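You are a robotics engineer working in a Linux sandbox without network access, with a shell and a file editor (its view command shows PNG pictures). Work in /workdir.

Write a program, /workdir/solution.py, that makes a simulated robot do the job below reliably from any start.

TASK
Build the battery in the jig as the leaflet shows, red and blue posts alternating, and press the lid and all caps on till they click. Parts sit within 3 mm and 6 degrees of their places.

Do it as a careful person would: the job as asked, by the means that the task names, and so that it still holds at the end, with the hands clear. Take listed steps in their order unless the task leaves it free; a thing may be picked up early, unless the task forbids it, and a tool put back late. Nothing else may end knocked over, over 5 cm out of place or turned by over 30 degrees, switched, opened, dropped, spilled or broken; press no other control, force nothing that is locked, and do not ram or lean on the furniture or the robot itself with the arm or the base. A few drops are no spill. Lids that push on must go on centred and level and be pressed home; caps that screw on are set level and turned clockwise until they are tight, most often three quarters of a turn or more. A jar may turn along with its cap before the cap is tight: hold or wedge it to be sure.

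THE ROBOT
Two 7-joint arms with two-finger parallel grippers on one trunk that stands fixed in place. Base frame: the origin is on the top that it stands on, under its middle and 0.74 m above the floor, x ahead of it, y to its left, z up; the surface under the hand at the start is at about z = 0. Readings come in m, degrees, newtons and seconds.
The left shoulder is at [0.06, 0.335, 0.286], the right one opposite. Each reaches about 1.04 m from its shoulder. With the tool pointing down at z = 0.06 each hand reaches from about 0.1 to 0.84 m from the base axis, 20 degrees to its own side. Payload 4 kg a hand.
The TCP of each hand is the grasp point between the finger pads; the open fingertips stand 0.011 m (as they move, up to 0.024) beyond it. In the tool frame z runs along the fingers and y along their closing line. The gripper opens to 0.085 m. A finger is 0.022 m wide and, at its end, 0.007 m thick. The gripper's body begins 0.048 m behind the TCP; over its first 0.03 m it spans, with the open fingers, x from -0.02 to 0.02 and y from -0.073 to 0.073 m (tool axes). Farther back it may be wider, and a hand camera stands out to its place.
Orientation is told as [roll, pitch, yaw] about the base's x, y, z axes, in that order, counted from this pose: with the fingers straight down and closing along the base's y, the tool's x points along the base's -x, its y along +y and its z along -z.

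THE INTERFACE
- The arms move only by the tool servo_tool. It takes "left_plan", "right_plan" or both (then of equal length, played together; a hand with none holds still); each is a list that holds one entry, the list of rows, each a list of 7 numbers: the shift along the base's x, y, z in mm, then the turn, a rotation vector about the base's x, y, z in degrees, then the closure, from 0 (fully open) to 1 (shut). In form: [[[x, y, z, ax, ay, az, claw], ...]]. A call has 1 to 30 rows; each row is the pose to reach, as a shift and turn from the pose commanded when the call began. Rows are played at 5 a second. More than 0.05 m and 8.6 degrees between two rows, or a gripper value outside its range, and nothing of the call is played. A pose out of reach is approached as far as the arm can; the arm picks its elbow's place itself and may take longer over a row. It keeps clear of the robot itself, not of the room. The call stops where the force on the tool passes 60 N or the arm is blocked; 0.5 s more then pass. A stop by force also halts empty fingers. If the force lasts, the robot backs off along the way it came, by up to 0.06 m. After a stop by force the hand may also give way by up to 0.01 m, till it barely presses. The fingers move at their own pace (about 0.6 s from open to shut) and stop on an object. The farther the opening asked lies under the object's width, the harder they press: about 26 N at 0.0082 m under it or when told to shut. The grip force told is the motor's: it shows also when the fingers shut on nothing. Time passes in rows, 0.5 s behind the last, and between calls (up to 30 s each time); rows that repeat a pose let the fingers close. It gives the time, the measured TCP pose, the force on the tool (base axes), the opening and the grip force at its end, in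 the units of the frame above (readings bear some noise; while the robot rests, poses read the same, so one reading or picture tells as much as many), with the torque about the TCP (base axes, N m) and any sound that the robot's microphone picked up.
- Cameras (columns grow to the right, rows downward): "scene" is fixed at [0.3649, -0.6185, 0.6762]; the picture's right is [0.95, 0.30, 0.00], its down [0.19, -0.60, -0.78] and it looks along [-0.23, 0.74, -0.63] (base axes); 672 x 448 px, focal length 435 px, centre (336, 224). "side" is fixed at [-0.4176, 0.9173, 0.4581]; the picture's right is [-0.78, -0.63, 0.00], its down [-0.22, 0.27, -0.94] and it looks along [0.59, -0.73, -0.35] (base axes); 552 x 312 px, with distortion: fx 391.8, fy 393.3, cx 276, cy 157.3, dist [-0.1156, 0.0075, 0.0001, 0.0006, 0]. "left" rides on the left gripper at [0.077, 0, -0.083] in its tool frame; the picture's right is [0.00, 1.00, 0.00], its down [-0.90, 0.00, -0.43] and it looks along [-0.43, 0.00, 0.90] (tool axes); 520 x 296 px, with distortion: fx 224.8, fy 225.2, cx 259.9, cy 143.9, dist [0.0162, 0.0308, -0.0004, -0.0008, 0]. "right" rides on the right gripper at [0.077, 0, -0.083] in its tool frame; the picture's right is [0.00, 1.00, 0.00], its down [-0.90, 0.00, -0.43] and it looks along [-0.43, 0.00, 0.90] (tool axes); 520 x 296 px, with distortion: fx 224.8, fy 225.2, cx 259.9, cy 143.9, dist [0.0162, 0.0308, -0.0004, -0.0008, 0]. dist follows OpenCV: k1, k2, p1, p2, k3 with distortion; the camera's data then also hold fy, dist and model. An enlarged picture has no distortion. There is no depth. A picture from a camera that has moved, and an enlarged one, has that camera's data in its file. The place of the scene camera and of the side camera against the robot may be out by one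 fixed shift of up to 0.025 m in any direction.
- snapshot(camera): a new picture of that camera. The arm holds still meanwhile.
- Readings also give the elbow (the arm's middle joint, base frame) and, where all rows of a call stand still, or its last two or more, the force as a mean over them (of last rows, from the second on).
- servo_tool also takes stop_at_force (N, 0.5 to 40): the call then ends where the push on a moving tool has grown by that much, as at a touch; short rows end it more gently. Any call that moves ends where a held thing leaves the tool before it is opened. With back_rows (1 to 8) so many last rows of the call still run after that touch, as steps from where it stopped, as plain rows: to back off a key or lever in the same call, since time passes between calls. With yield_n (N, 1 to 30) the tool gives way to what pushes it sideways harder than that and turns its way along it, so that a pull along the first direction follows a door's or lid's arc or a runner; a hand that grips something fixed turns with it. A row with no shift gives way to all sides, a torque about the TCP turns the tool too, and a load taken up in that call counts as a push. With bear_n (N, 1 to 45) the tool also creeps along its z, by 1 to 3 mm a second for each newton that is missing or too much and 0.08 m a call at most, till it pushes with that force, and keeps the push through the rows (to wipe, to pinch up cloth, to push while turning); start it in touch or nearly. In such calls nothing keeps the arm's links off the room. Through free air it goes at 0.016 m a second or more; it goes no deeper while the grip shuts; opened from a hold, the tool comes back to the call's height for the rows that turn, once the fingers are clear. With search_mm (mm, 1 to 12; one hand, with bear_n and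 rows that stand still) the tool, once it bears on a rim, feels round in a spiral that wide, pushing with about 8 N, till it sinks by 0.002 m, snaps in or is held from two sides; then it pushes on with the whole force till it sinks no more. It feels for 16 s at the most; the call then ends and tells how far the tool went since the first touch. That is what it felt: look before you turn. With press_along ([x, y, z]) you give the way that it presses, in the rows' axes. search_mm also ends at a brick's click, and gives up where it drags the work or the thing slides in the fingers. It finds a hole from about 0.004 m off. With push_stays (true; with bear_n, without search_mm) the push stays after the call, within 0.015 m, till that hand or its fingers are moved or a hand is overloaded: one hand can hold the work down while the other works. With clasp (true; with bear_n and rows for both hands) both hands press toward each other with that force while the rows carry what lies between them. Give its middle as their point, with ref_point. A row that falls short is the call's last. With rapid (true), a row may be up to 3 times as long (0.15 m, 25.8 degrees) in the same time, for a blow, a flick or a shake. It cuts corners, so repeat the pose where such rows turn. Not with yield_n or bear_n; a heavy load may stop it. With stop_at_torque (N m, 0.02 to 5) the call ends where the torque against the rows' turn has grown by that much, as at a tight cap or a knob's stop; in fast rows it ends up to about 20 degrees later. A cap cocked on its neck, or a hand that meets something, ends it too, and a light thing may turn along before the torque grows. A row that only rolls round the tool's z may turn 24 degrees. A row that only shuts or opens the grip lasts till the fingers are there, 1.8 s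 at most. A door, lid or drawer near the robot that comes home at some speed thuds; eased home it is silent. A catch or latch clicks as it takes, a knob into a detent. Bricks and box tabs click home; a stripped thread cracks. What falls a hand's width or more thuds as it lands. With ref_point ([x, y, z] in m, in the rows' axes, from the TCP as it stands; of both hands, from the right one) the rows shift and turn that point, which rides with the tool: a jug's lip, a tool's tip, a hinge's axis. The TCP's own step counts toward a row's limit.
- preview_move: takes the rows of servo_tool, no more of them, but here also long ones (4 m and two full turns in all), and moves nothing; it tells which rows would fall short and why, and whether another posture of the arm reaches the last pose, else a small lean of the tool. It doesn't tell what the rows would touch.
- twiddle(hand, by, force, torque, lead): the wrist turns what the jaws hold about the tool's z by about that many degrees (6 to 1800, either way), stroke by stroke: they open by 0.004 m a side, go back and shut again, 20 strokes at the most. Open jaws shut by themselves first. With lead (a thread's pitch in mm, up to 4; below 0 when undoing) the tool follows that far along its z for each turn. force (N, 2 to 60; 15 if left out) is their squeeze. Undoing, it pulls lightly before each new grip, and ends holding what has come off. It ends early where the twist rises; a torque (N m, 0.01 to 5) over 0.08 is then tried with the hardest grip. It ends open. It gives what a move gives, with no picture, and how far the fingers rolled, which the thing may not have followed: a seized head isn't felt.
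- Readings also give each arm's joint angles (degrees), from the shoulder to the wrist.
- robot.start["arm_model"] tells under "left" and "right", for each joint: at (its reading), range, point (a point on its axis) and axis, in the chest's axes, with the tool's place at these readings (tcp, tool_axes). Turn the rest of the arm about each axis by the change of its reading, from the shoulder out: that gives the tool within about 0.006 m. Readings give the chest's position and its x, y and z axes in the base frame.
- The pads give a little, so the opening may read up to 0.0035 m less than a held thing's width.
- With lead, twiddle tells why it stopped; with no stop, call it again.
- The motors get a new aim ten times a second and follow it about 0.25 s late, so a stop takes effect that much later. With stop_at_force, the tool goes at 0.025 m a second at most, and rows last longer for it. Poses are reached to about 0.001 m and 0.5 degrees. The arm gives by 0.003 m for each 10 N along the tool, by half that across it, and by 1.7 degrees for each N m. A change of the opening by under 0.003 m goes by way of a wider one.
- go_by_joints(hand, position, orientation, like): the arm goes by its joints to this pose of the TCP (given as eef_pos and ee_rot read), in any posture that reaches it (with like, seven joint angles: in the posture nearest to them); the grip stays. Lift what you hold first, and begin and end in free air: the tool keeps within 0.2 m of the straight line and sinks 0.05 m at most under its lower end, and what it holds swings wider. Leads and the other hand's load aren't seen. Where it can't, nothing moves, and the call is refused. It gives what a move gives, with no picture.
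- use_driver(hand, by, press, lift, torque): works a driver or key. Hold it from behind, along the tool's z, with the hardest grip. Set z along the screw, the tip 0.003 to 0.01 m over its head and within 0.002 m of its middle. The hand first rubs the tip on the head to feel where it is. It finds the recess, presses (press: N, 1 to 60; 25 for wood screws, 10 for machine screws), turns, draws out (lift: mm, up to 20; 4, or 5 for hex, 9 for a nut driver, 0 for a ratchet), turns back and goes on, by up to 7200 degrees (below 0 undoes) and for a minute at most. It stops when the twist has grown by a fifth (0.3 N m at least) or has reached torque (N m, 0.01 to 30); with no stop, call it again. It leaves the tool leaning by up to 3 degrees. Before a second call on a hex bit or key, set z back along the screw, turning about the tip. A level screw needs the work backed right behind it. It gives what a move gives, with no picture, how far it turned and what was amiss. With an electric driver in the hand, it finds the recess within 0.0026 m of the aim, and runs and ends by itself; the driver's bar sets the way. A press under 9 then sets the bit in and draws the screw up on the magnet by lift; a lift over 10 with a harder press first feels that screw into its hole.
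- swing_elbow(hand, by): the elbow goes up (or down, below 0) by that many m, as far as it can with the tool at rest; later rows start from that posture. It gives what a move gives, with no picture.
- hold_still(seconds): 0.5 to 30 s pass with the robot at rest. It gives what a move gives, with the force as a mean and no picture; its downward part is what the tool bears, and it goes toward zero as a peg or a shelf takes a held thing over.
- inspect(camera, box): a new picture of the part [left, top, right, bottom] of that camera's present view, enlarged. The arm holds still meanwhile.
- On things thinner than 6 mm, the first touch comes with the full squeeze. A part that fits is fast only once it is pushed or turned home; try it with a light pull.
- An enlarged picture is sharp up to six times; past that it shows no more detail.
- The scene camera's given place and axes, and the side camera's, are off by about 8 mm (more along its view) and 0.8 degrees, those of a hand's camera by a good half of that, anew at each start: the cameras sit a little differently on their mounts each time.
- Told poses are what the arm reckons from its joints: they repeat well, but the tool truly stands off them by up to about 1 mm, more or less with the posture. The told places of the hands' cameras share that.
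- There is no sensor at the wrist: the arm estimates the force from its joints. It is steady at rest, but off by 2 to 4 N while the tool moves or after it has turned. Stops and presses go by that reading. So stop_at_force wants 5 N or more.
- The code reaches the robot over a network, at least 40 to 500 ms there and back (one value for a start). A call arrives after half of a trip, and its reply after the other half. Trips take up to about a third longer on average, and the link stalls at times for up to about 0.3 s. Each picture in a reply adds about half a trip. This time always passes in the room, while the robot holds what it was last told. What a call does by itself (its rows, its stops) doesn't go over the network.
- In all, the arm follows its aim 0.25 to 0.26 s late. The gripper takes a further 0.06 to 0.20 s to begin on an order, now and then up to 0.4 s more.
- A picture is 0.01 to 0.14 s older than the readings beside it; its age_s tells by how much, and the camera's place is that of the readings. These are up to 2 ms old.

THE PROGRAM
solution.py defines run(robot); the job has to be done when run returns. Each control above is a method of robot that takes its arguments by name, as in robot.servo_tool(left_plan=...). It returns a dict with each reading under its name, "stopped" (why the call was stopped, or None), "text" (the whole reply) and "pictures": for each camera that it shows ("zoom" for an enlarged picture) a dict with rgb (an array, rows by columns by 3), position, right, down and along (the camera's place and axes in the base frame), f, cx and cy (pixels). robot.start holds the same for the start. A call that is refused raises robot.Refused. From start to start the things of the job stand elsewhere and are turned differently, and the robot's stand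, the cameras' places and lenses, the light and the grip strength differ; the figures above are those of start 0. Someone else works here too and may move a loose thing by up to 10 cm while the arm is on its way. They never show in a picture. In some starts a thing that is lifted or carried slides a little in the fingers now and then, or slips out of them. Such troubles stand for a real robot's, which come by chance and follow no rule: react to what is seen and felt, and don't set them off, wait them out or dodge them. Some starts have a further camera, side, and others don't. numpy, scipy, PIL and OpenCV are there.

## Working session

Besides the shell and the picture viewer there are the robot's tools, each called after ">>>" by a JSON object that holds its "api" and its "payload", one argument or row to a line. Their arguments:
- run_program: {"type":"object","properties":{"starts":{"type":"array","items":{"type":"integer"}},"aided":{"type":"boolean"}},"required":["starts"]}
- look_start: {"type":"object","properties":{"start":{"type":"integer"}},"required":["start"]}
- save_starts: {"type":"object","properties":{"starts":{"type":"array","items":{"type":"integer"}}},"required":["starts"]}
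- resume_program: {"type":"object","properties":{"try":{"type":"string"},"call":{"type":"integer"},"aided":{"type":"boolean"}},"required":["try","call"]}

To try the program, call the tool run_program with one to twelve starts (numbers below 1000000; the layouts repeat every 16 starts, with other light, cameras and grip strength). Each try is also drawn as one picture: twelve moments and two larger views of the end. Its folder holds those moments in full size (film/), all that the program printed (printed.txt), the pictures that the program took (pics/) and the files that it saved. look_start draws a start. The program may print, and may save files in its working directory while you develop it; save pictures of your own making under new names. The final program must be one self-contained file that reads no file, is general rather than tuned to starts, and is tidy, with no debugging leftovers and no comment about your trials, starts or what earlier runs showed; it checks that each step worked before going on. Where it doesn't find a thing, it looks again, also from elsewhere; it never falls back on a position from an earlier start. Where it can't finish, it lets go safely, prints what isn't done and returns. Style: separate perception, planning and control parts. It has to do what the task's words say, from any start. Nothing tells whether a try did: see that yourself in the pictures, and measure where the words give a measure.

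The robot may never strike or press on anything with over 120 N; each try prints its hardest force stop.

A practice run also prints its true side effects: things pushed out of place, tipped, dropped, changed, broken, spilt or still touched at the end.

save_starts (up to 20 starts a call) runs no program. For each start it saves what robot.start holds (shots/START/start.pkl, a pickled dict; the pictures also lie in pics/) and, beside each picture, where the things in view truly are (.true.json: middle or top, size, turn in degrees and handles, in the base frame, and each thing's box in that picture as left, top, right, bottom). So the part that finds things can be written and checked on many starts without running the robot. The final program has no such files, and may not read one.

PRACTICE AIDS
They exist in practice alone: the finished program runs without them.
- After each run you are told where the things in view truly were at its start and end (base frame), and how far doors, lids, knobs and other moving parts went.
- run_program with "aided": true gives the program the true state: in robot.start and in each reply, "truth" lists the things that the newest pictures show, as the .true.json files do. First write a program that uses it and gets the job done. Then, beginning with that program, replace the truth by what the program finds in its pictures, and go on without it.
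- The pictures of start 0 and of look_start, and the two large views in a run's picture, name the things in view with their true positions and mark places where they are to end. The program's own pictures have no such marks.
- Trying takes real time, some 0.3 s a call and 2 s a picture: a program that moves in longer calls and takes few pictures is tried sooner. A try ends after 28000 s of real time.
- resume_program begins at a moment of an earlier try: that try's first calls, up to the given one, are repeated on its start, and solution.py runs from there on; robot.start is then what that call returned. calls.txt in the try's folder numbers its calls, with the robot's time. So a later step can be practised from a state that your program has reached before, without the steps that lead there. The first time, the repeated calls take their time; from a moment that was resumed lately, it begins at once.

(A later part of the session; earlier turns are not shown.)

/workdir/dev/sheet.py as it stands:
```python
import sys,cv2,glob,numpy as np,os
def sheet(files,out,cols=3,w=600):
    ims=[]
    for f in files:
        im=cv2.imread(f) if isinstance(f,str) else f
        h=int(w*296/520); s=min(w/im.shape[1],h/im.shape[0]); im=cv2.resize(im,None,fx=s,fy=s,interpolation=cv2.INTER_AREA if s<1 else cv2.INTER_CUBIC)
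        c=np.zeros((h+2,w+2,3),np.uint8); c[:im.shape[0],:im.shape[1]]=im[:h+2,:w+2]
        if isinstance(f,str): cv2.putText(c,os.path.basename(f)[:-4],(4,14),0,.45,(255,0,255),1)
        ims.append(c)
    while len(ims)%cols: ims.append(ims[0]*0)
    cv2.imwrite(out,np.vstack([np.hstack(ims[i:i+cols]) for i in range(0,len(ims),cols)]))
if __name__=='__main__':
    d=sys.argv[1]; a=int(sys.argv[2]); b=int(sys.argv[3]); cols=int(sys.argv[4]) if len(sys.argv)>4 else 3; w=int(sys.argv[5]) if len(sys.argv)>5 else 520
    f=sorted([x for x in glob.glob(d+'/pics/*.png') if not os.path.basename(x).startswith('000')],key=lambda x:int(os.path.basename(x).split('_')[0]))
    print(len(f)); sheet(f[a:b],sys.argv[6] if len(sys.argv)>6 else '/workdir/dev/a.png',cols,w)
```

```bash
cd /workdir && cat build.py dev/wrap.py dev/off.py dev/chk.py dev/t4.py
```

```text
import glob,sys
text='\n\n\n'.join(open(f).read().strip('\n') for f in sorted(glob.glob('/workdir/src/*.py')))+'\n'
if 'final' not in sys.argv:
    text+='\n\n'+open('/workdir/dev/wrap.py').read()
    for a in sys.argv[1:]: text+='\n\n'+open(f'/workdir/dev/{a}.py').read()
open('/workdir/solution.py','w').write(text); compile(text,'s','exec'); print(text.count('\n'),'lines')
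# ---------------- development wrapper (not part of the final file)
import sys, pickle, time, traceback
np.set_printoptions(precision=4, suppress=True, linewidth=190)
_S = dict(t=0.0, n=0, pics=0, truth={})
def _p(T): 
    return f"[{T[0,3]*1e3:.1f} {T[1,3]*1e3:.1f} {T[2,3]*1e3:.1f} yaw {heading(T):.1f} tilt {angle_between(T[:3,2],UP):.1f}]"
def log(*a): print(f"{_S['t']:.0f}s #{_S['n']}", *a, file=_S.get('log', sys.stdout))
class _Rec:
    def __init__(s, robot):
        s.r = robot; s.start = robot.start; s.Refused = robot.Refused; s.f = open('rec.pkl', 'wb'); s.put('start', {}, robot.start)
    def put(s, name, kw, r):
        r = dict(r); r['pictures'] = {k: dict(p, rgb=cv2.imencode('.png', p['rgb'])[1]) for k, p in r.get('pictures', {}).items()}
        pickle.dump((name, kw, r), s.f); s.f.flush()
    def __getattr__(s, name):
        def call(**kw):
            _S['n'] += 1
            try: r = getattr(s.r, name)(**kw)
            except s.Refused as e:
                log('REFUSED', name, e); s.put(name, kw, {'refused': str(e)}); raise
            s.put(name, kw, r); _S['t'] = r.get('time', _S['t'])
            extra = [l for l in r['text'].split('\n') if not l.startswith(('left_', 'right_', 'chest', 'time', 'left joints', 'right joints'))]
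            if name == 'servo_tool' and extra:
                side = 'left' if 'left_plan' in kw else 'right'
                log('  reply', r[side + '_eef_pos'], 'F', r[side + '_ft_force'], 'w', r[side + '_grip_width'], ' | '.join(extra)[:230])
            elif name in ('swing_elbow', 'go_by_joints'): log('  ' + name, kw['hand'], r[kw['hand'] + '_joint angles'])
            return r
        return call
def _spy(owner, name, show):
    old = owner[name] if isinstance(owner, dict) else getattr(owner, name)
    def new(*a, **k):
        t = time.process_time(); r = old(*a, **k); m = show(r, *a, **k)
        if m: log(name, m, f'cpu {time.process_time()-t:.1f}' if time.process_time() - t > .5 else '')
        return r
    owner.__setitem__(name, new) if isinstance(owner, dict) else setattr(owner, name, new)
_G = globals()
_spy(Bench, 'add', lambda r, *a: f'{r.kind.name} {_p(r.pose)}')
_spy(Pilot, 'go', lambda r, s, arm, goal: f'{arm.side} {_p(arm.tool)} q {np.round(arm.joints).astype(int)}')
_spy(_G, 'find_case', lambda r, *a: f'{_p(r.pose)} {r.support:.2f}')
_spy(Scout, 'calibrate', lambda r, s, c, v: str([(a.camera.mount * 1e3).round(2) for a in s.pilot.arms]))
_spy(_G, 'find_marked', lambda r, k, *a: f'{k.name} {[round(float(f.support), 2) for f in r]}')
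_spy(_G, 'find_small', lambda r, k, spot, views, *a: f'{spot.tint} {np.rint(spot.point * 1e3)} views {[v.n for v in views]} ' + (f'{r[0].name} {_p(r[1].pose)} {r[1].support:.2f}' if r[0] else 'none'))
def _tag(v, *a): v.n = _S['n']
_spy(Pilot, 'look', _tag)
def _peek(r, s, arm, goal):
    if 'truth' in s.robot.start: s.robot.snapshot(camera=arm.side)
_spy(Pilot, 'travel', _peek)
_spy(Trouble, '__init__', lambda r, s, m: 'TROUBLE ' + m)
_run = run
def run(robot):
    _S['log'] = open('log.txt', 'w', buffering=1)
    try: _run(_Rec(robot))
    except BaseException: log(traceback.format_exc()); raise
    log('END cpu', round(time.process_time()))
# offline helpers on top of the final modules
import sys,os,pickle,time,glob,json
sys.path.insert(0,'/workdir/dev')
for _f in sorted(glob.glob('/workdir/src/*.py')): exec(compile(open(_f).read(),_f,'exec'))
from sheet import sheet
np.set_printoptions(precision=4,suppress=True,linewidth=170)
NONE=np.zeros((0,5,4))
def old_views(run):
    ps=pickle.load(open(f'/workdir/runs/{run}/pics.pkl','rb')); cams={}; out=[]
    for p in ps:
        if p['cam'] not in('left','right'): continue
        tool=p['tool'] if 'tool' in p else frame(p['read'][p['cam']+'_eef_pos'],Rotation.from_euler('xyz',p['read'][p['cam']+'_ee_rot'],degrees=True).as_matrix()@np.diag([-1.,1,-1]))
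        w=p['read'][p['cam']+'_grip_width'] if 'read' in p else .085
        c=cams.setdefault(p['cam'],Camera(p,tool)); v=View(p,c,tool,placed(tool,hand_boxes(w,0.)[:6])); v.tag=p['tag']; v.tool=tool; v.width=w; out.append(v)
    return out,cams
def overlay(v,items,scale=2,boxes=NONE):
    im=cv2.resize(v.rgb[...,::-1],None,fx=scale,fy=scale,interpolation=cv2.INTER_CUBIC)
    for sh,T in items:
        P,O,m=match_edges(sh,T,v,boxes,.6*MM); px=v.pixel_size(T[:3,3])
        for p,k in zip(v.project(P),m):
            cv2.circle(im,tuple(np.round(((p+.5)*scale-.5)*8).astype(int)),9,(255,255,0) if abs(k)<max(.3*MM,1.2*px) else (255,0,255),-1,cv2.LINE_AA,3)
    return im
def records(run):
    out=[]
    with open(f'/workdir/runs/{run}/rec.pkl','rb') as f:
        while True:
            try: out.append(pickle.load(f))
            except Exception: return out
def decode(r): return dict(r,pictures={k:dict(p,rgb=cv2.imdecode(p['rgb'],1)) for k,p in r['pictures'].items()})
class Replay:
    class Refused(Exception): pass
    def __init__(s,run): s.rec=records(run); s.start=decode(s.rec[0][2]); s.i=0
    def __getattr__(s,name):
        def call(**kw):
            s.i+=1; n,k,r=s.rec[s.i]; assert n==name,(s.i,n,name)
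            if 'refused' in r: raise s.Refused(r['refused'])
            return decode(r)
        return call
def rec_views(run):
    """all views of a run, with the logged mounts"""
    rp=Replay(run); bench=Bench(); pilot=Pilot(rp,bench); vs=[]
    for i,(n,kw,r) in enumerate(rp.rec):
        if 'left_eef_pos' in r:
            for a in pilot.arms: a.read(r)
        if n=='inspect':
            a=pilot.arms[kw['camera']=='right']
            v=View(decode(r)['pictures']['zoom'],a.camera,a.tool,np.concatenate([a.body(len(FINGERS)),pilot.other(a).body()])); v.n=i; v.tool=a.tool; v.width=a.width; v.wide=kw['box'][2]-kw['box'][0]>=519; vs.append(v)
    for l in open(f'/workdir/runs/{run}/log.txt'):
        if ' calibrate [' in l:
            for a,m in zip(pilot.arms,eval(l[l.index('['):l.rindex(']')+1].replace('array','np.array'))): a.camera.mount=m*1e-3
    return vs,pilot,bench
def _p(T): return f"[{T[0,3]*1e3:.1f} {T[1,3]*1e3:.1f} {T[2,3]*1e3:.1f} yaw {heading(T):.2f} tilt {angle_between(T[:3,2],UP):.1f}]"
def calibrated(run):
    """views of an old survey run, calibrated (cached)"""
    vs,pilot,bench=rec_views(run); cams=[a.camera for a in pilot.arms]; fn=f'/workdir/runs/{run}/cal.pkl'
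    for c in cams: balance_colours([v for v in vs if v.wide and v.camera is c][:9])
    if not os.path.exists(fn):
        W=[v for v in vs if v.wide]
        for c in cams: c.mount=np.zeros(6); mount_by_fingers([v for v in W if v.camera is c],W[0].width)
        f=find_case(W)
        for reach in (0.008,0.003): f=fit(CASE.shape,level(f.pose[:3,3]*[1,1,0],heading(f.pose)),vs,np.concatenate([MAST,placed(f.pose,CASE.boxes[-5:])]),reach,ON_BENCH,cameras=cams)
        pickle.dump((f.pose,[c.mount for c in cams]),open(fn,'wb'))
    pose,ms=pickle.load(open(fn,'rb'))
    for c,m in zip(cams,ms): c.mount=m
    bench.add(CASE,pose); return vs,pilot,bench
def tri(obs):
    A=np.zeros((3,3));b=np.zeros(3)
    for v,uv in obs:
        d=v.rays(np.array([uv],float))[0];M=np.eye(3)-np.outer(d,d);A+=M;b+=M@v.eye
    X=np.linalg.solve(A,b); return X,[round(float(norm(v.project(X)-uv)),1) for v,uv in obs]
KINDS={k.name:k for k in [CASE,RACK_SLOT,LINK_TRAY,CAP_TRAY,LEAFLET]+PARTS}
def loaded(run,fixed=('case','rack','link tray','cap tray','leaflet','lid','plate group')):
    import re
    vs,pilot,bench=rec_views(run)
    for a in pilot.arms: balance_colours([v for v in vs if v.wide and v.camera is a.camera][:9])
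    for a in re.findall(r' add (.*?) \[(\S+) (\S+) (\S+) yaw (\S+) tilt (\S+)\]',open(f'/workdir/runs/{run}/log.txt').read()):
        if a[0] in fixed: bench.add(KINDS[a[0]],level(np.array(a[1:4],float)*1e-3,float(a[4])))
    if run.startswith('012'):
        fn=f'/workdir/runs/{run}/cal.pkl'; case=bench.all(CASE)[0]
        if not os.path.exists(fn):
            R=records(run)
            for a in pilot.arms: mount_by_fingers([v for v in vs if v.wide and v.camera is a.camera][:9],vs[0].width)
            Scout(pilot,bench).calibrate(case,[v for v in vs if R[v.n][1]['box'][2]-R[v.n][1]['box'][0]>190]); print(_p(case.pose))
            pickle.dump((case.pose,[a.camera.mount for a in pilot.arms]),open(fn,'wb'))
        case.pose,ms=pickle.load(open(fn,'rb'))
        for a,m in zip(pilot.arms,ms): a.camera.mount=m
    return {v.n:v for v in vs},pilot,bench
def crop(im,v,point,r=130,scale=2):
    c=np.clip(v.project(point)*scale,[r*1.75,r],np.array(im.shape[1::-1])-[r*1.75,r]).astype(int); w=int(r*1.75)
    im=im[c[1]-r:c[1]+r,c[0]-w:c[0]+w].copy(); cv2.putText(im,str(v.n),(4,20),0,.7,(255,0,255),2); return im
# survey check: found things against the truth in the recording
import sys,re,pickle,glob,numpy as np,collections
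for d in sorted(glob.glob(f'/workdir/runs/{sys.argv[1]}*')):
    truth={}
    with open(d+'/rec.pkl','rb') as f:
        while True:
            try: n,k,r=pickle.load(f)
            except Exception: break
            for t in r.get('truth') or []:
                truth[tuple(np.round(t['centre'],2))]=(t['name'],np.array(t['centre'])*1e3,t['tilt'])
    L=open(d+'/log.txt').read(); adds=re.findall(r' add (.*?) \[(\S+) (\S+) (\S+) yaw (\S+) tilt (\S+)\]',L)
    c=collections.Counter(a[0] for a in adds); print(d[-11:],' '.join(f'{k[:6]}{v}' for k,v in c.items()),'min support',min(re.findall(r'find_small.*\] (\d\.\d\d)',L),default=0))
    errs=[]
    for name,p,tt in truth.values():
        if 'cap' in name or 'link' in name:
            a=min(adds,key=lambda a:np.linalg.norm(np.array(a[1:4],float)-p)); e=np.array(a[1:4],float)-p; errs.append(e); tilt=float(a[5])
            if np.abs(e).max()>1.9 or min(abs(tilt-tt),abs(180-tilt-tt) if 'link' in name else 99)>3: print('    ',name,p.round(),tt,'->',a[0],e.round(1),'tilt',tilt)
    print('     median err',np.median(errs,0).round(1),'tilts',[(n[:4],t) for n,p,t in truth.values() if t])
    for l in re.findall(r'find_small.*\] 0\.[0-7]\d',L): print('     ',l)
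exec(open('/workdir/dev/off.py').read())
import re
for st in map(int,sys.argv[1:]):
    run=f'012_start{st}'; vs,pilot,bench=loaded(run); L=open(f'runs/{run}/log.txt').read(); R=records(run)
    truth=[t for r in R for t in r[2].get('truth') or []]; t0=time.time(); S=[]
    for tint,p,ns in re.findall(r'find_small (\w+) \[(.*?)\] views (\[.*?\])',L):
        spot=Spot(tint,np.array(p.split(),float)*1e-3,4); views=[vs[n] for n in eval(ns)]
        kind,f=find_small([k for k in SMALL_PARTS if tint in k.marks],spot,views,bench.things,bench.boxes())
        tr=min(truth,key=lambda t:norm(t['centre']-spot.point))
        if kind is None: print('  none',tr); continue
        P=settled(kind,f.pose); bench.add(kind,P); e=(P[:3,3]-tr['centre'])*1e3; tilt=angle_between(P[:3,2],UP); tt=tr['tilt']; S.append(f.support)
        if f.support<.8 or abs(e).max()>2 or min(abs(tilt-tt),abs(180-tilt-tt) if kind is LINK else 99)>3: print('  ',tr['name'],tr['centre'],tt,'->',kind.name,e.round(1),round(tilt),round(f.support,2),ns)
    print(st,round(time.time()-t0),round(min(S),2))
```

View /workdir/start0/pics/000_scene.png

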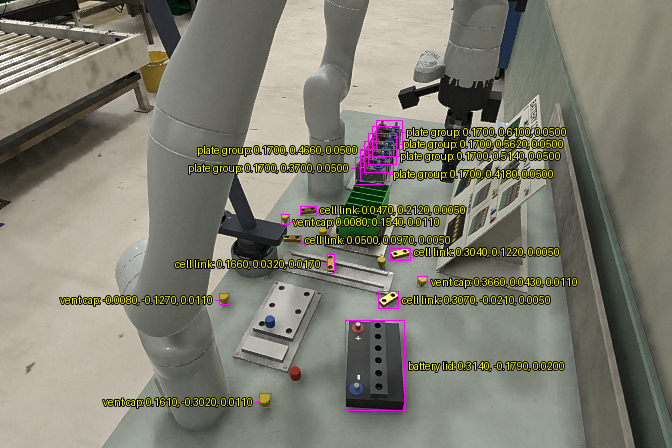

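```bash
cd /workdir && ls runs && ls runs/012_start1 && grep -v " go " runs/012_start1/log.txt | cut -c1-200 | head -90 && cat dev/sheet.py && cat dev/xlib.py | head -80
```

```text
002_start2
003_start2
004_start11
005_start1
005_start10
005_start12
005_start13
005_start3
005_start5
005_start7
005_start9
006_start2
007_start3
008_start3
009_start3
010_start13
011_start0
011_start13
011_start5
011_start7
012_start1
012_start10
012_start14
012_start2
012_start3
012_start5
012_start7
012_start9
cal.pkl
calls.txt
film
film.png
log.txt
pics
printed.txt
rec.pkl
solution.py
2s #1   swing_elbow left [-19.2, 16.7, -37.0, 78.6, 10.0, 87.9, 163.0]
5s #3   swing_elbow right [7.0, 16.2, -26.1, 79.4, 7.1, 86.1, 147.3]
8s #4   go_by_joints left [-60.0, 20.4, 0.4, 73.4, -0.2, 86.2, 120.4]
20s #8   swing_elbow left [50.9, 16.7, -23.4, 83.9, -12.7, 96.7, 130.2]
34s #27   swing_elbow left [-47.8, 17.0, 38.7, 85.1, -24.6, 102.7, 146.5]
38s #31   swing_elbow left [-74.2, 16.5, 34.9, 84.9, -23.5, 102.1, 144.8]
41s #35   swing_elbow left [-108.9, 15.4, 20.1, 84.7, -21.0, 100.5, 141.3]
50s #40   swing_elbow right [48.9, 17.4, -26.9, 83.4, -11.5, 96.8, 128.4]
63s #59   swing_elbow right [-49.9, 16.4, 35.4, 85.2, -23.7, 102.1, 145.0]
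67s #63   swing_elbow right [-75.4, 16.2, 33.2, 85.2, -23.3, 101.7, 144.4]
71s #67   swing_elbow right [-112.4, 15.1, 15.6, 84.6, -20.2, 100.0, 139.9]
71s #69 find_case [198.8 0.2 2.6 yaw 0.4 tilt 0.0] 0.92 cpu 2.7
71s #69 add case [198.8 0.2 2.6 yaw 0.4 tilt 0.0] 
71s #69 calibrate [array([ 5.6 ,  1.85, -3.74, -5.03, -4.71,  6.83]), array([ 1.53, -7.18, -4.23, -1.85, -7.85,  3.11])] 
71s #69 find_marked leaflet [0.92] cpu 0.5
71s #69 add leaflet [394.8 88.5 -0.4 yaw 2.8 tilt 0.0] 
71s #69 find_marked plate group [0.94, 0.93, 0.93, 0.92, 0.91, 0.9] cpu 8.0
71s #69 add plate group [170.4 314.6 8.4 yaw 0.3 tilt 0.0] 
71s #69 add plate group [170.5 361.9 8.6 yaw -0.1 tilt 0.0] 
71s #69 add plate group [170.9 407.8 9.0 yaw -0.2 tilt 2.1] 
71s #69 add plate group [170.9 218.7 8.2 yaw 0.1 tilt 0.0] 
71s #69 add plate group [170.7 266.7 8.2 yaw 0.4 tilt 0.0] 
71s #69 add plate group [171.0 171.0 8.3 yaw 0.1 tilt 0.0] 
71s #69 find_marked lid [0.96] cpu 1.5
71s #69 add lid [270.7 -335.3 0.0 yaw -0.0 tilt 0.0] 
71s #69 add rack [170.4 314.6 0.0 yaw 0.3 tilt 0.0] 
71s #69 add rack [170.5 361.9 0.0 yaw -0.1 tilt 0.0] 
71s #69 add rack [170.9 407.8 0.0 yaw -0.2 tilt 0.0] 
71s #69 add rack [170.9 218.7 0.0 yaw 0.1 tilt 0.0] 
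71s #69 add rack [170.7 266.7 0.0 yaw 0.4 tilt 0.0] 
71s #69 add rack [171.0 171.0 0.0 yaw 0.1 tilt 0.0] 
71s #69 add link tray [180.7 -175.2 -0.8 yaw -180.0 tilt 0.0] 
71s #69 add cap tray [120.0 -339.9 -0.6 yaw -0.1 tilt 0.0] 
100s #71   swing_elbow right [-22.2, 21.5, -18.0, 119.2, -21.7, 51.0, 124.3]
108s #91   swing_elbow right [42.6, 17.1, -33.7, 121.0, 13.6, 45.5, 75.2]
121s #110   swing_elbow right [26.6, 14.8, 32.5, 122.6, -10.8, 45.4, -77.4]
126s #116   swing_elbow right [11.2, 22.9, 40.8, 121.3, 12.7, 47.8, -112.9]
130s #121   swing_elbow right [-51.5, 14.1, 22.5, 122.5, -7.4, 44.7, -81.4]
142s #131   swing_elbow right [33.2, 21.7, -31.2, 94.1, 11.7, 67.9, 19.1]
148s #135   swing_elbow right [30.5, 20.0, -3.5, 120.2, -28.3, 53.0, 131.9]
167s #144   swing_elbow right [-13.5, 17.6, 42.7, 114.3, -14.9, 53.5, 6.9]
174s #146   swing_elbow right [-81.5, 15.4, 38.0, 122.9, -13.5, 45.9, -74.1]
192s #160 calibrate [array([ 5.6 ,  1.85, -3.74, -5.9 , -3.41, 10.34]), array([ 1.53, -7.18, -4.23, -1.62, -5.82,  5.8 ])] cpu 0.9
192s #160 find_small yellow [ 197. -311.    4.] views [73, 83, 112] cell link [195.0 -310.8 6.5 yaw 132.4 tilt 179.7] 0.93 cpu 0.6
192s #160 add cell link [195.0 -310.8 5.0 yaw 132.4 tilt 180.0] 
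192s #160 find_small yellow [ 197. -255.   16.] views [74, 84, 113] vent cap [195.9 -253.4 14.0 yaw -104.4 tilt 0.4] 0.99 cpu 0.8
192s #160 add vent cap [195.9 -253.4 14.0 yaw 179.0 tilt 0.0] 
192s #160 find_small yellow [ 164. -134.   11.] views [75, 85, 93] vent cap [162.5 -132.0 15.8 yaw 102.7 tilt 153.2] 0.90 cpu 0.6
192s #160 add vent cap [162.5 -132.0 13.4 yaw 90.6 tilt 153.2] 
192s #160 find_small yellow [ 113. -235.   16.] views [76, 86, 94] vent cap [111.3 -233.8 12.7 yaw -170.5 tilt 1.2] 0.99 
192s #160 add vent cap [111.3 -233.8 11.0 yaw 92.1 tilt 0.0] 
192s #160 find_small yellow [  30. -463.   15.] views [118, 123, 148] vent cap [31.1 -461.1 14.2 yaw -96.6 tilt 1.2] 1.00 
192s #160 add vent cap [31.1 -461.1 14.2 yaw -93.1 tilt 0.0] 
192s #160 find_small yellow [ 381. -384.   15.] views [105, 114, 127] vent cap [378.8 -383.1 15.1 yaw 88.8 tilt 2.0] 0.96 
192s #160 add vent cap [378.8 -383.1 15.1 yaw 24.9 tilt 0.0] 
192s #160 find_small yellow [ 169. -219.    5.] views [77, 87, 95] cell link [167.9 -219.5 5.2 yaw 4.5 tilt 179.0] 0.97 
192s #160 add cell link [167.9 -219.5 5.0 yaw 4.5 tilt 180.0] 
192s #160 find_small yellow [ 288. -135.   12.] views [78, 88, 128] cell link [284.8 -135.1 12.9 yaw 90.0 tilt 22.2] 0.93 cpu 0.5
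192s #160 add cell link [284.8 -135.1 12.4 yaw 90.0 tilt 22.2] 
192s #160 find_small yellow [ 481. -245.    3.] views [100, 106, 129] cell link [478.0 -245.5 6.7 yaw -116.7 tilt 178.7] 0.90 cpu 0.5
192s #160 add cell link [478.0 -245.5 5.0 yaw -116.7 tilt 180.0] 
192s #160 find_small yellow [ 60. -93.   6.] views [96, 101, 153] cell link [57.4 -93.6 5.0 yaw -164.6 tilt 179.3] 0.98 
192s #160 add cell link [57.4 -93.6 5.0 yaw -164.6 tilt 180.0] 
192s #160 find_small yellow [ 423. -196.   15.] views [79, 102, 107] vent cap [420.4 -195.8 13.3 yaw 63.9 tilt 0.9] 0.97 cpu 0.5
192s #160 add vent cap [420.4 -195.8 11.0 yaw 56.7 tilt 0.0] 
192s #160 find_small red [ 187. -476.    7.] views [108, 119, 124] red terminal cap [186.8 -474.4 11.7 yaw -160.7 tilt 1.2] 0.98 
192s #160 add red terminal cap [186.8 -474.4 11.7 yaw -67.5 tilt 0.0] 
192s #160 find_small blue [ 217. -119.   12.] views [80, 89, 97] blue terminal cap [215.1 -118.9 9.5 yaw 88.6 tilt 0.8] 0.91 
192s #160 add blue terminal cap [215.1 -118.9 8.5 yaw 161.4 tilt 0.0] 
192s #160 END cpu 34
import sys,cv2,glob,numpy as np,os
def sheet(files,out,cols=3,w=600):
    ims=[]
    for f in files:
        im=cv2.imread(f) if isinstance(f,str) else f
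        h=int(w*296/520); s=min(w/im.shape[1],h/im.shape[0]); im=cv2.resize(im,None,fx=s,fy=s,interpolation=cv2.INTER_AREA if s<1 else cv2.INTER_CUBIC)
        c=np.zeros((h+2,w+2,3),np.uint8); c[:im.shape[0],:im.shape[1]]=im[:h+2,:w+2]
        if isinstance(f,str): cv2.putText(c,os.path.basename(f)[:-4],(4,14),0,.45,(255,0,255),1)
        ims.append(c)
    while len(ims)%cols: ims.append(ims[0]*0)
    cv2.imwrite(out,np.vstack([np.hstack(ims[i:i+cols]) for i in range(0,len(ims),cols)]))
if __name__=='__main__':
    d=sys.argv[1]; a=int(sys.argv[2]); b=int(sys.argv[3]); cols=int(sys.argv[4]) if len(sys.argv)>4 else 3; w=int(sys.argv[5]) if len(sys.argv)>5 else 520
    f=sorted([x for x in glob.glob(d+'/pics/*.png') if not os.path.basename(x).startswith('000')],key=lambda x:int(os.path.basename(x).split('_')[0]))
    print(len(f)); sheet(f[a:b],sys.argv[6] if len(sys.argv)>6 else '/workdir/dev/a.png',cols,w)
import numpy as np, time, pickle, cv2
from scipy.spatial.transform import Rotation as Rot
np.set_printoptions(precision=4,suppress=True,linewidth=170)
DOWN=np.diag([-1.,1,-1])
def Rz(a): return Rot.from_euler('z',a,degrees=True).as_matrix()
def Ry(a): return Rot.from_euler('y',a,degrees=True).as_matrix()
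def Rx(a): return Rot.from_euler('x',a,degrees=True).as_matrix()
def rpy2R(r): return Rot.from_euler('xyz',r,degrees=True).as_matrix()@DOWN
def R2rpy(R): return Rot.from_matrix(R@DOWN).as_euler('xyz',degrees=True)
def wrap(a): return (a+180)%360-180
class Kin:
    def __init__(s,side):
        m=1 if side=='left' else -1
        s.S=np.array([.06,.33*m,.2858]); s.a=.0118*m; s.b=-.0131*m; s.L1=.4208; s.L2=.3143; s.L3=.3095
        s.sg=np.array([-m,1,m,1,m,1,m])
        s.lo=np.array([-175,-126,-175,2,-175,-117,-175]); s.hi=np.array([175,126,175,145,175,117,175])
    def fk(s,q):
        t=np.array(q)*s.sg
        R=Rz(t[0])@Ry(t[1]); p=s.S+R@[0,s.a,s.L1]
        R=R@Rz(t[2])@Ry(t[3]); p=p+R@[0,s.b,s.L2]
        R=R@Rz(t[4])@Ry(t[5])@Rz(t[6]+180); return p+R[:,2]*s.L3,R
    def ik(s,p,R,q3=0):
        W=p-R[:,2]*s.L3-s.S; t3=np.radians(q3*s.sg[2]); c3,s3=np.cos(t3),np.sin(t3)
        A=2*s.L1*s.L2;B=2*s.a*s3*s.L2;C=W@W-(s.L1**2+s.L2**2+s.a**2+s.b**2+2*s.a*s.b*c3)
        if abs(C)>np.hypot(A,B): return []
        t4=np.arctan2(B,A)+np.arccos(C/np.hypot(A,B)); c4,s4=np.cos(t4),np.sin(t4)
        v=np.array([c3*s.L2*s4-s3*s.b,s.a+s3*s.L2*s4+c3*s.b,s.L1+s.L2*c4])
        r2=W[0]**2+W[1]**2-v[1]**2
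        if r2<0: return []
        rx=np.sqrt(r2); t2=np.arctan2(rx,W[2])-np.arctan2(v[0],v[2]); t1=np.arctan2(W[1],W[0])-np.arctan2(v[1],rx)
        t=np.degrees([t1,t2,t3,t4]); M=(Rz(t[0])@Ry(t[1])@Rz(t[2])@Ry(t[3])).T@R@Rz(180)
        e=Rot.from_matrix(M).as_euler('ZYZ',degrees=True); out=[]
        for w in (e,[e[0]+180,-e[1],e[2]+180]):
            q=wrap(np.r_[t,w]*s.sg)
            if (q>s.lo).all() and (q<s.hi).all(): out.append(q)
        return out
class Hand:
    def __init__(s,bot,side):
        s.bot=bot;s.side=side;s.kin=Kin(side);s.claw=0. if bot.r[side+'_grip_width']>0.083 else (1. if bot.r[side+'_grasp_force']>5 else 1-bot.r[side+'_grip_width']/.085);s.sync()
    def sync(s): s.cp,s.cR=s.p,s.R
    p=property(lambda s:np.array(s.bot.r[s.side+'_eef_pos']))
    R=property(lambda s:rpy2R(s.bot.r[s.side+'_ee_rot']))
    q=property(lambda s:np.array(s.bot.r[s.side+'_joint angles']))
    F=property(lambda s:np.array(s.bot.r[s.side+'_ft_force']))
    w=property(lambda s:s.bot.r[s.side+'_grip_width'])
    def rep(s,tag,dt):
        r=s.bot.r
        extra=[l for l in r['text'].split('\n') if not l.startswith(('left_','right_','chest','time','left joints','right joints'))]
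        print(f"{tag} {s.side} t={r['time']} rt={dt:.1f} p={s.p} e={np.round((s.p-s.cp)*1e3,1)} er={np.round(np.degrees(Rot.from_matrix(s.R@s.cR.T).as_rotvec()),2)} q={s.q} F={s.F} w={s.w} g={r[s.side+'_grasp_force']} {r['stopped']} {extra}")
    def move(s,p=None,R=None,claw=None,step=.04,rstep=8,hold=0,**kw):
        p=s.cp if p is None else np.array(p,float); R=s.cR if R is None else R
        if claw is not None: s.claw=claw
        d=p-s.cp; rv=np.degrees(Rot.from_matrix(R@s.cR.T).as_rotvec())
        n=int(max(1,np.ceil(np.linalg.norm(d)/step),np.ceil(np.linalg.norm(rv)/rstep)))
        rows=[[*map(float,d*1e3*i/n),*map(float,rv*i/n),float(s.claw)] for i in range(1,n+1)]
        rows+=[rows[-1]]*hold
        t=time.time()
        s.bot.r=s.bot.robot.servo_tool(**{s.side+'_plan':[rows]},**kw)
        s.cp,s.cR=p,R; s.rep('move',time.time()-t)
        if s.bot.r['stopped'] or 'bear_n' in kw: s.sync()
        return s.bot.r
    def joints(s,q):
        p,R=s.kin.fk(q); t=time.time()
        try: s.bot.r=s.bot.robot.go_by_joints(hand=s.side,position=p.tolist(),orientation=R2rpy(R).tolist(),like=list(map(float,q)))
        except s.bot.robot.Refused as e:
            print('REFUSED',e,q); return False
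        s.cp,s.cR=p,R; s.rep('joints',time.time()-t); print('   dq',np.round(s.q-q,1),'fkerr',np.round((s.kin.fk(s.q)[0]-s.p)*1e3,1)); return True
    def go(s,p,R):
        c=[q for q3 in (0,20,-20,40,-40) for q in s.kin.ik(np.array(p,float),R,q3) if (q>s.kin.lo+3).all() and (q<s.kin.hi-3).all()]
        if not c: print('no ik',p); return False
        return s.joints(min(c,key=lambda q:abs(q[2])+(q[5]<0)*100))
    def zoom(s,P,rad,cam=None):
        pc=np.array([.077,0,-.083]); Rc=np.array([[0,1,0],[-.9025,0,-.4307],[-.4307,0,.9025]])
        c=Rc@(s.R.T@(np.array(P)-s.p)-pc); u=260+225*c[0]/c[2]; v=144+225*c[1]/c[2]; h=max(25,225*rad/c[2]); h=min(h,147)
        u=np.clip(u,h*1.756,520-h*1.756); v=np.clip(v,h,296-h)
        return s.bot.shot(s.side,[u-h*1.756,v-h,u+h*1.756,v+h])
def look_pose(T,dist,yaw,pitch=0,off=0):
    """tool pose whose camera axis (raised by off deg) passes through T"""
    R=Rz(yaw)@Ry(pitch)@DOWN
    a=np.radians(25.5-off); al=R@[-np.sin(a),0,np.cos(a)]
```

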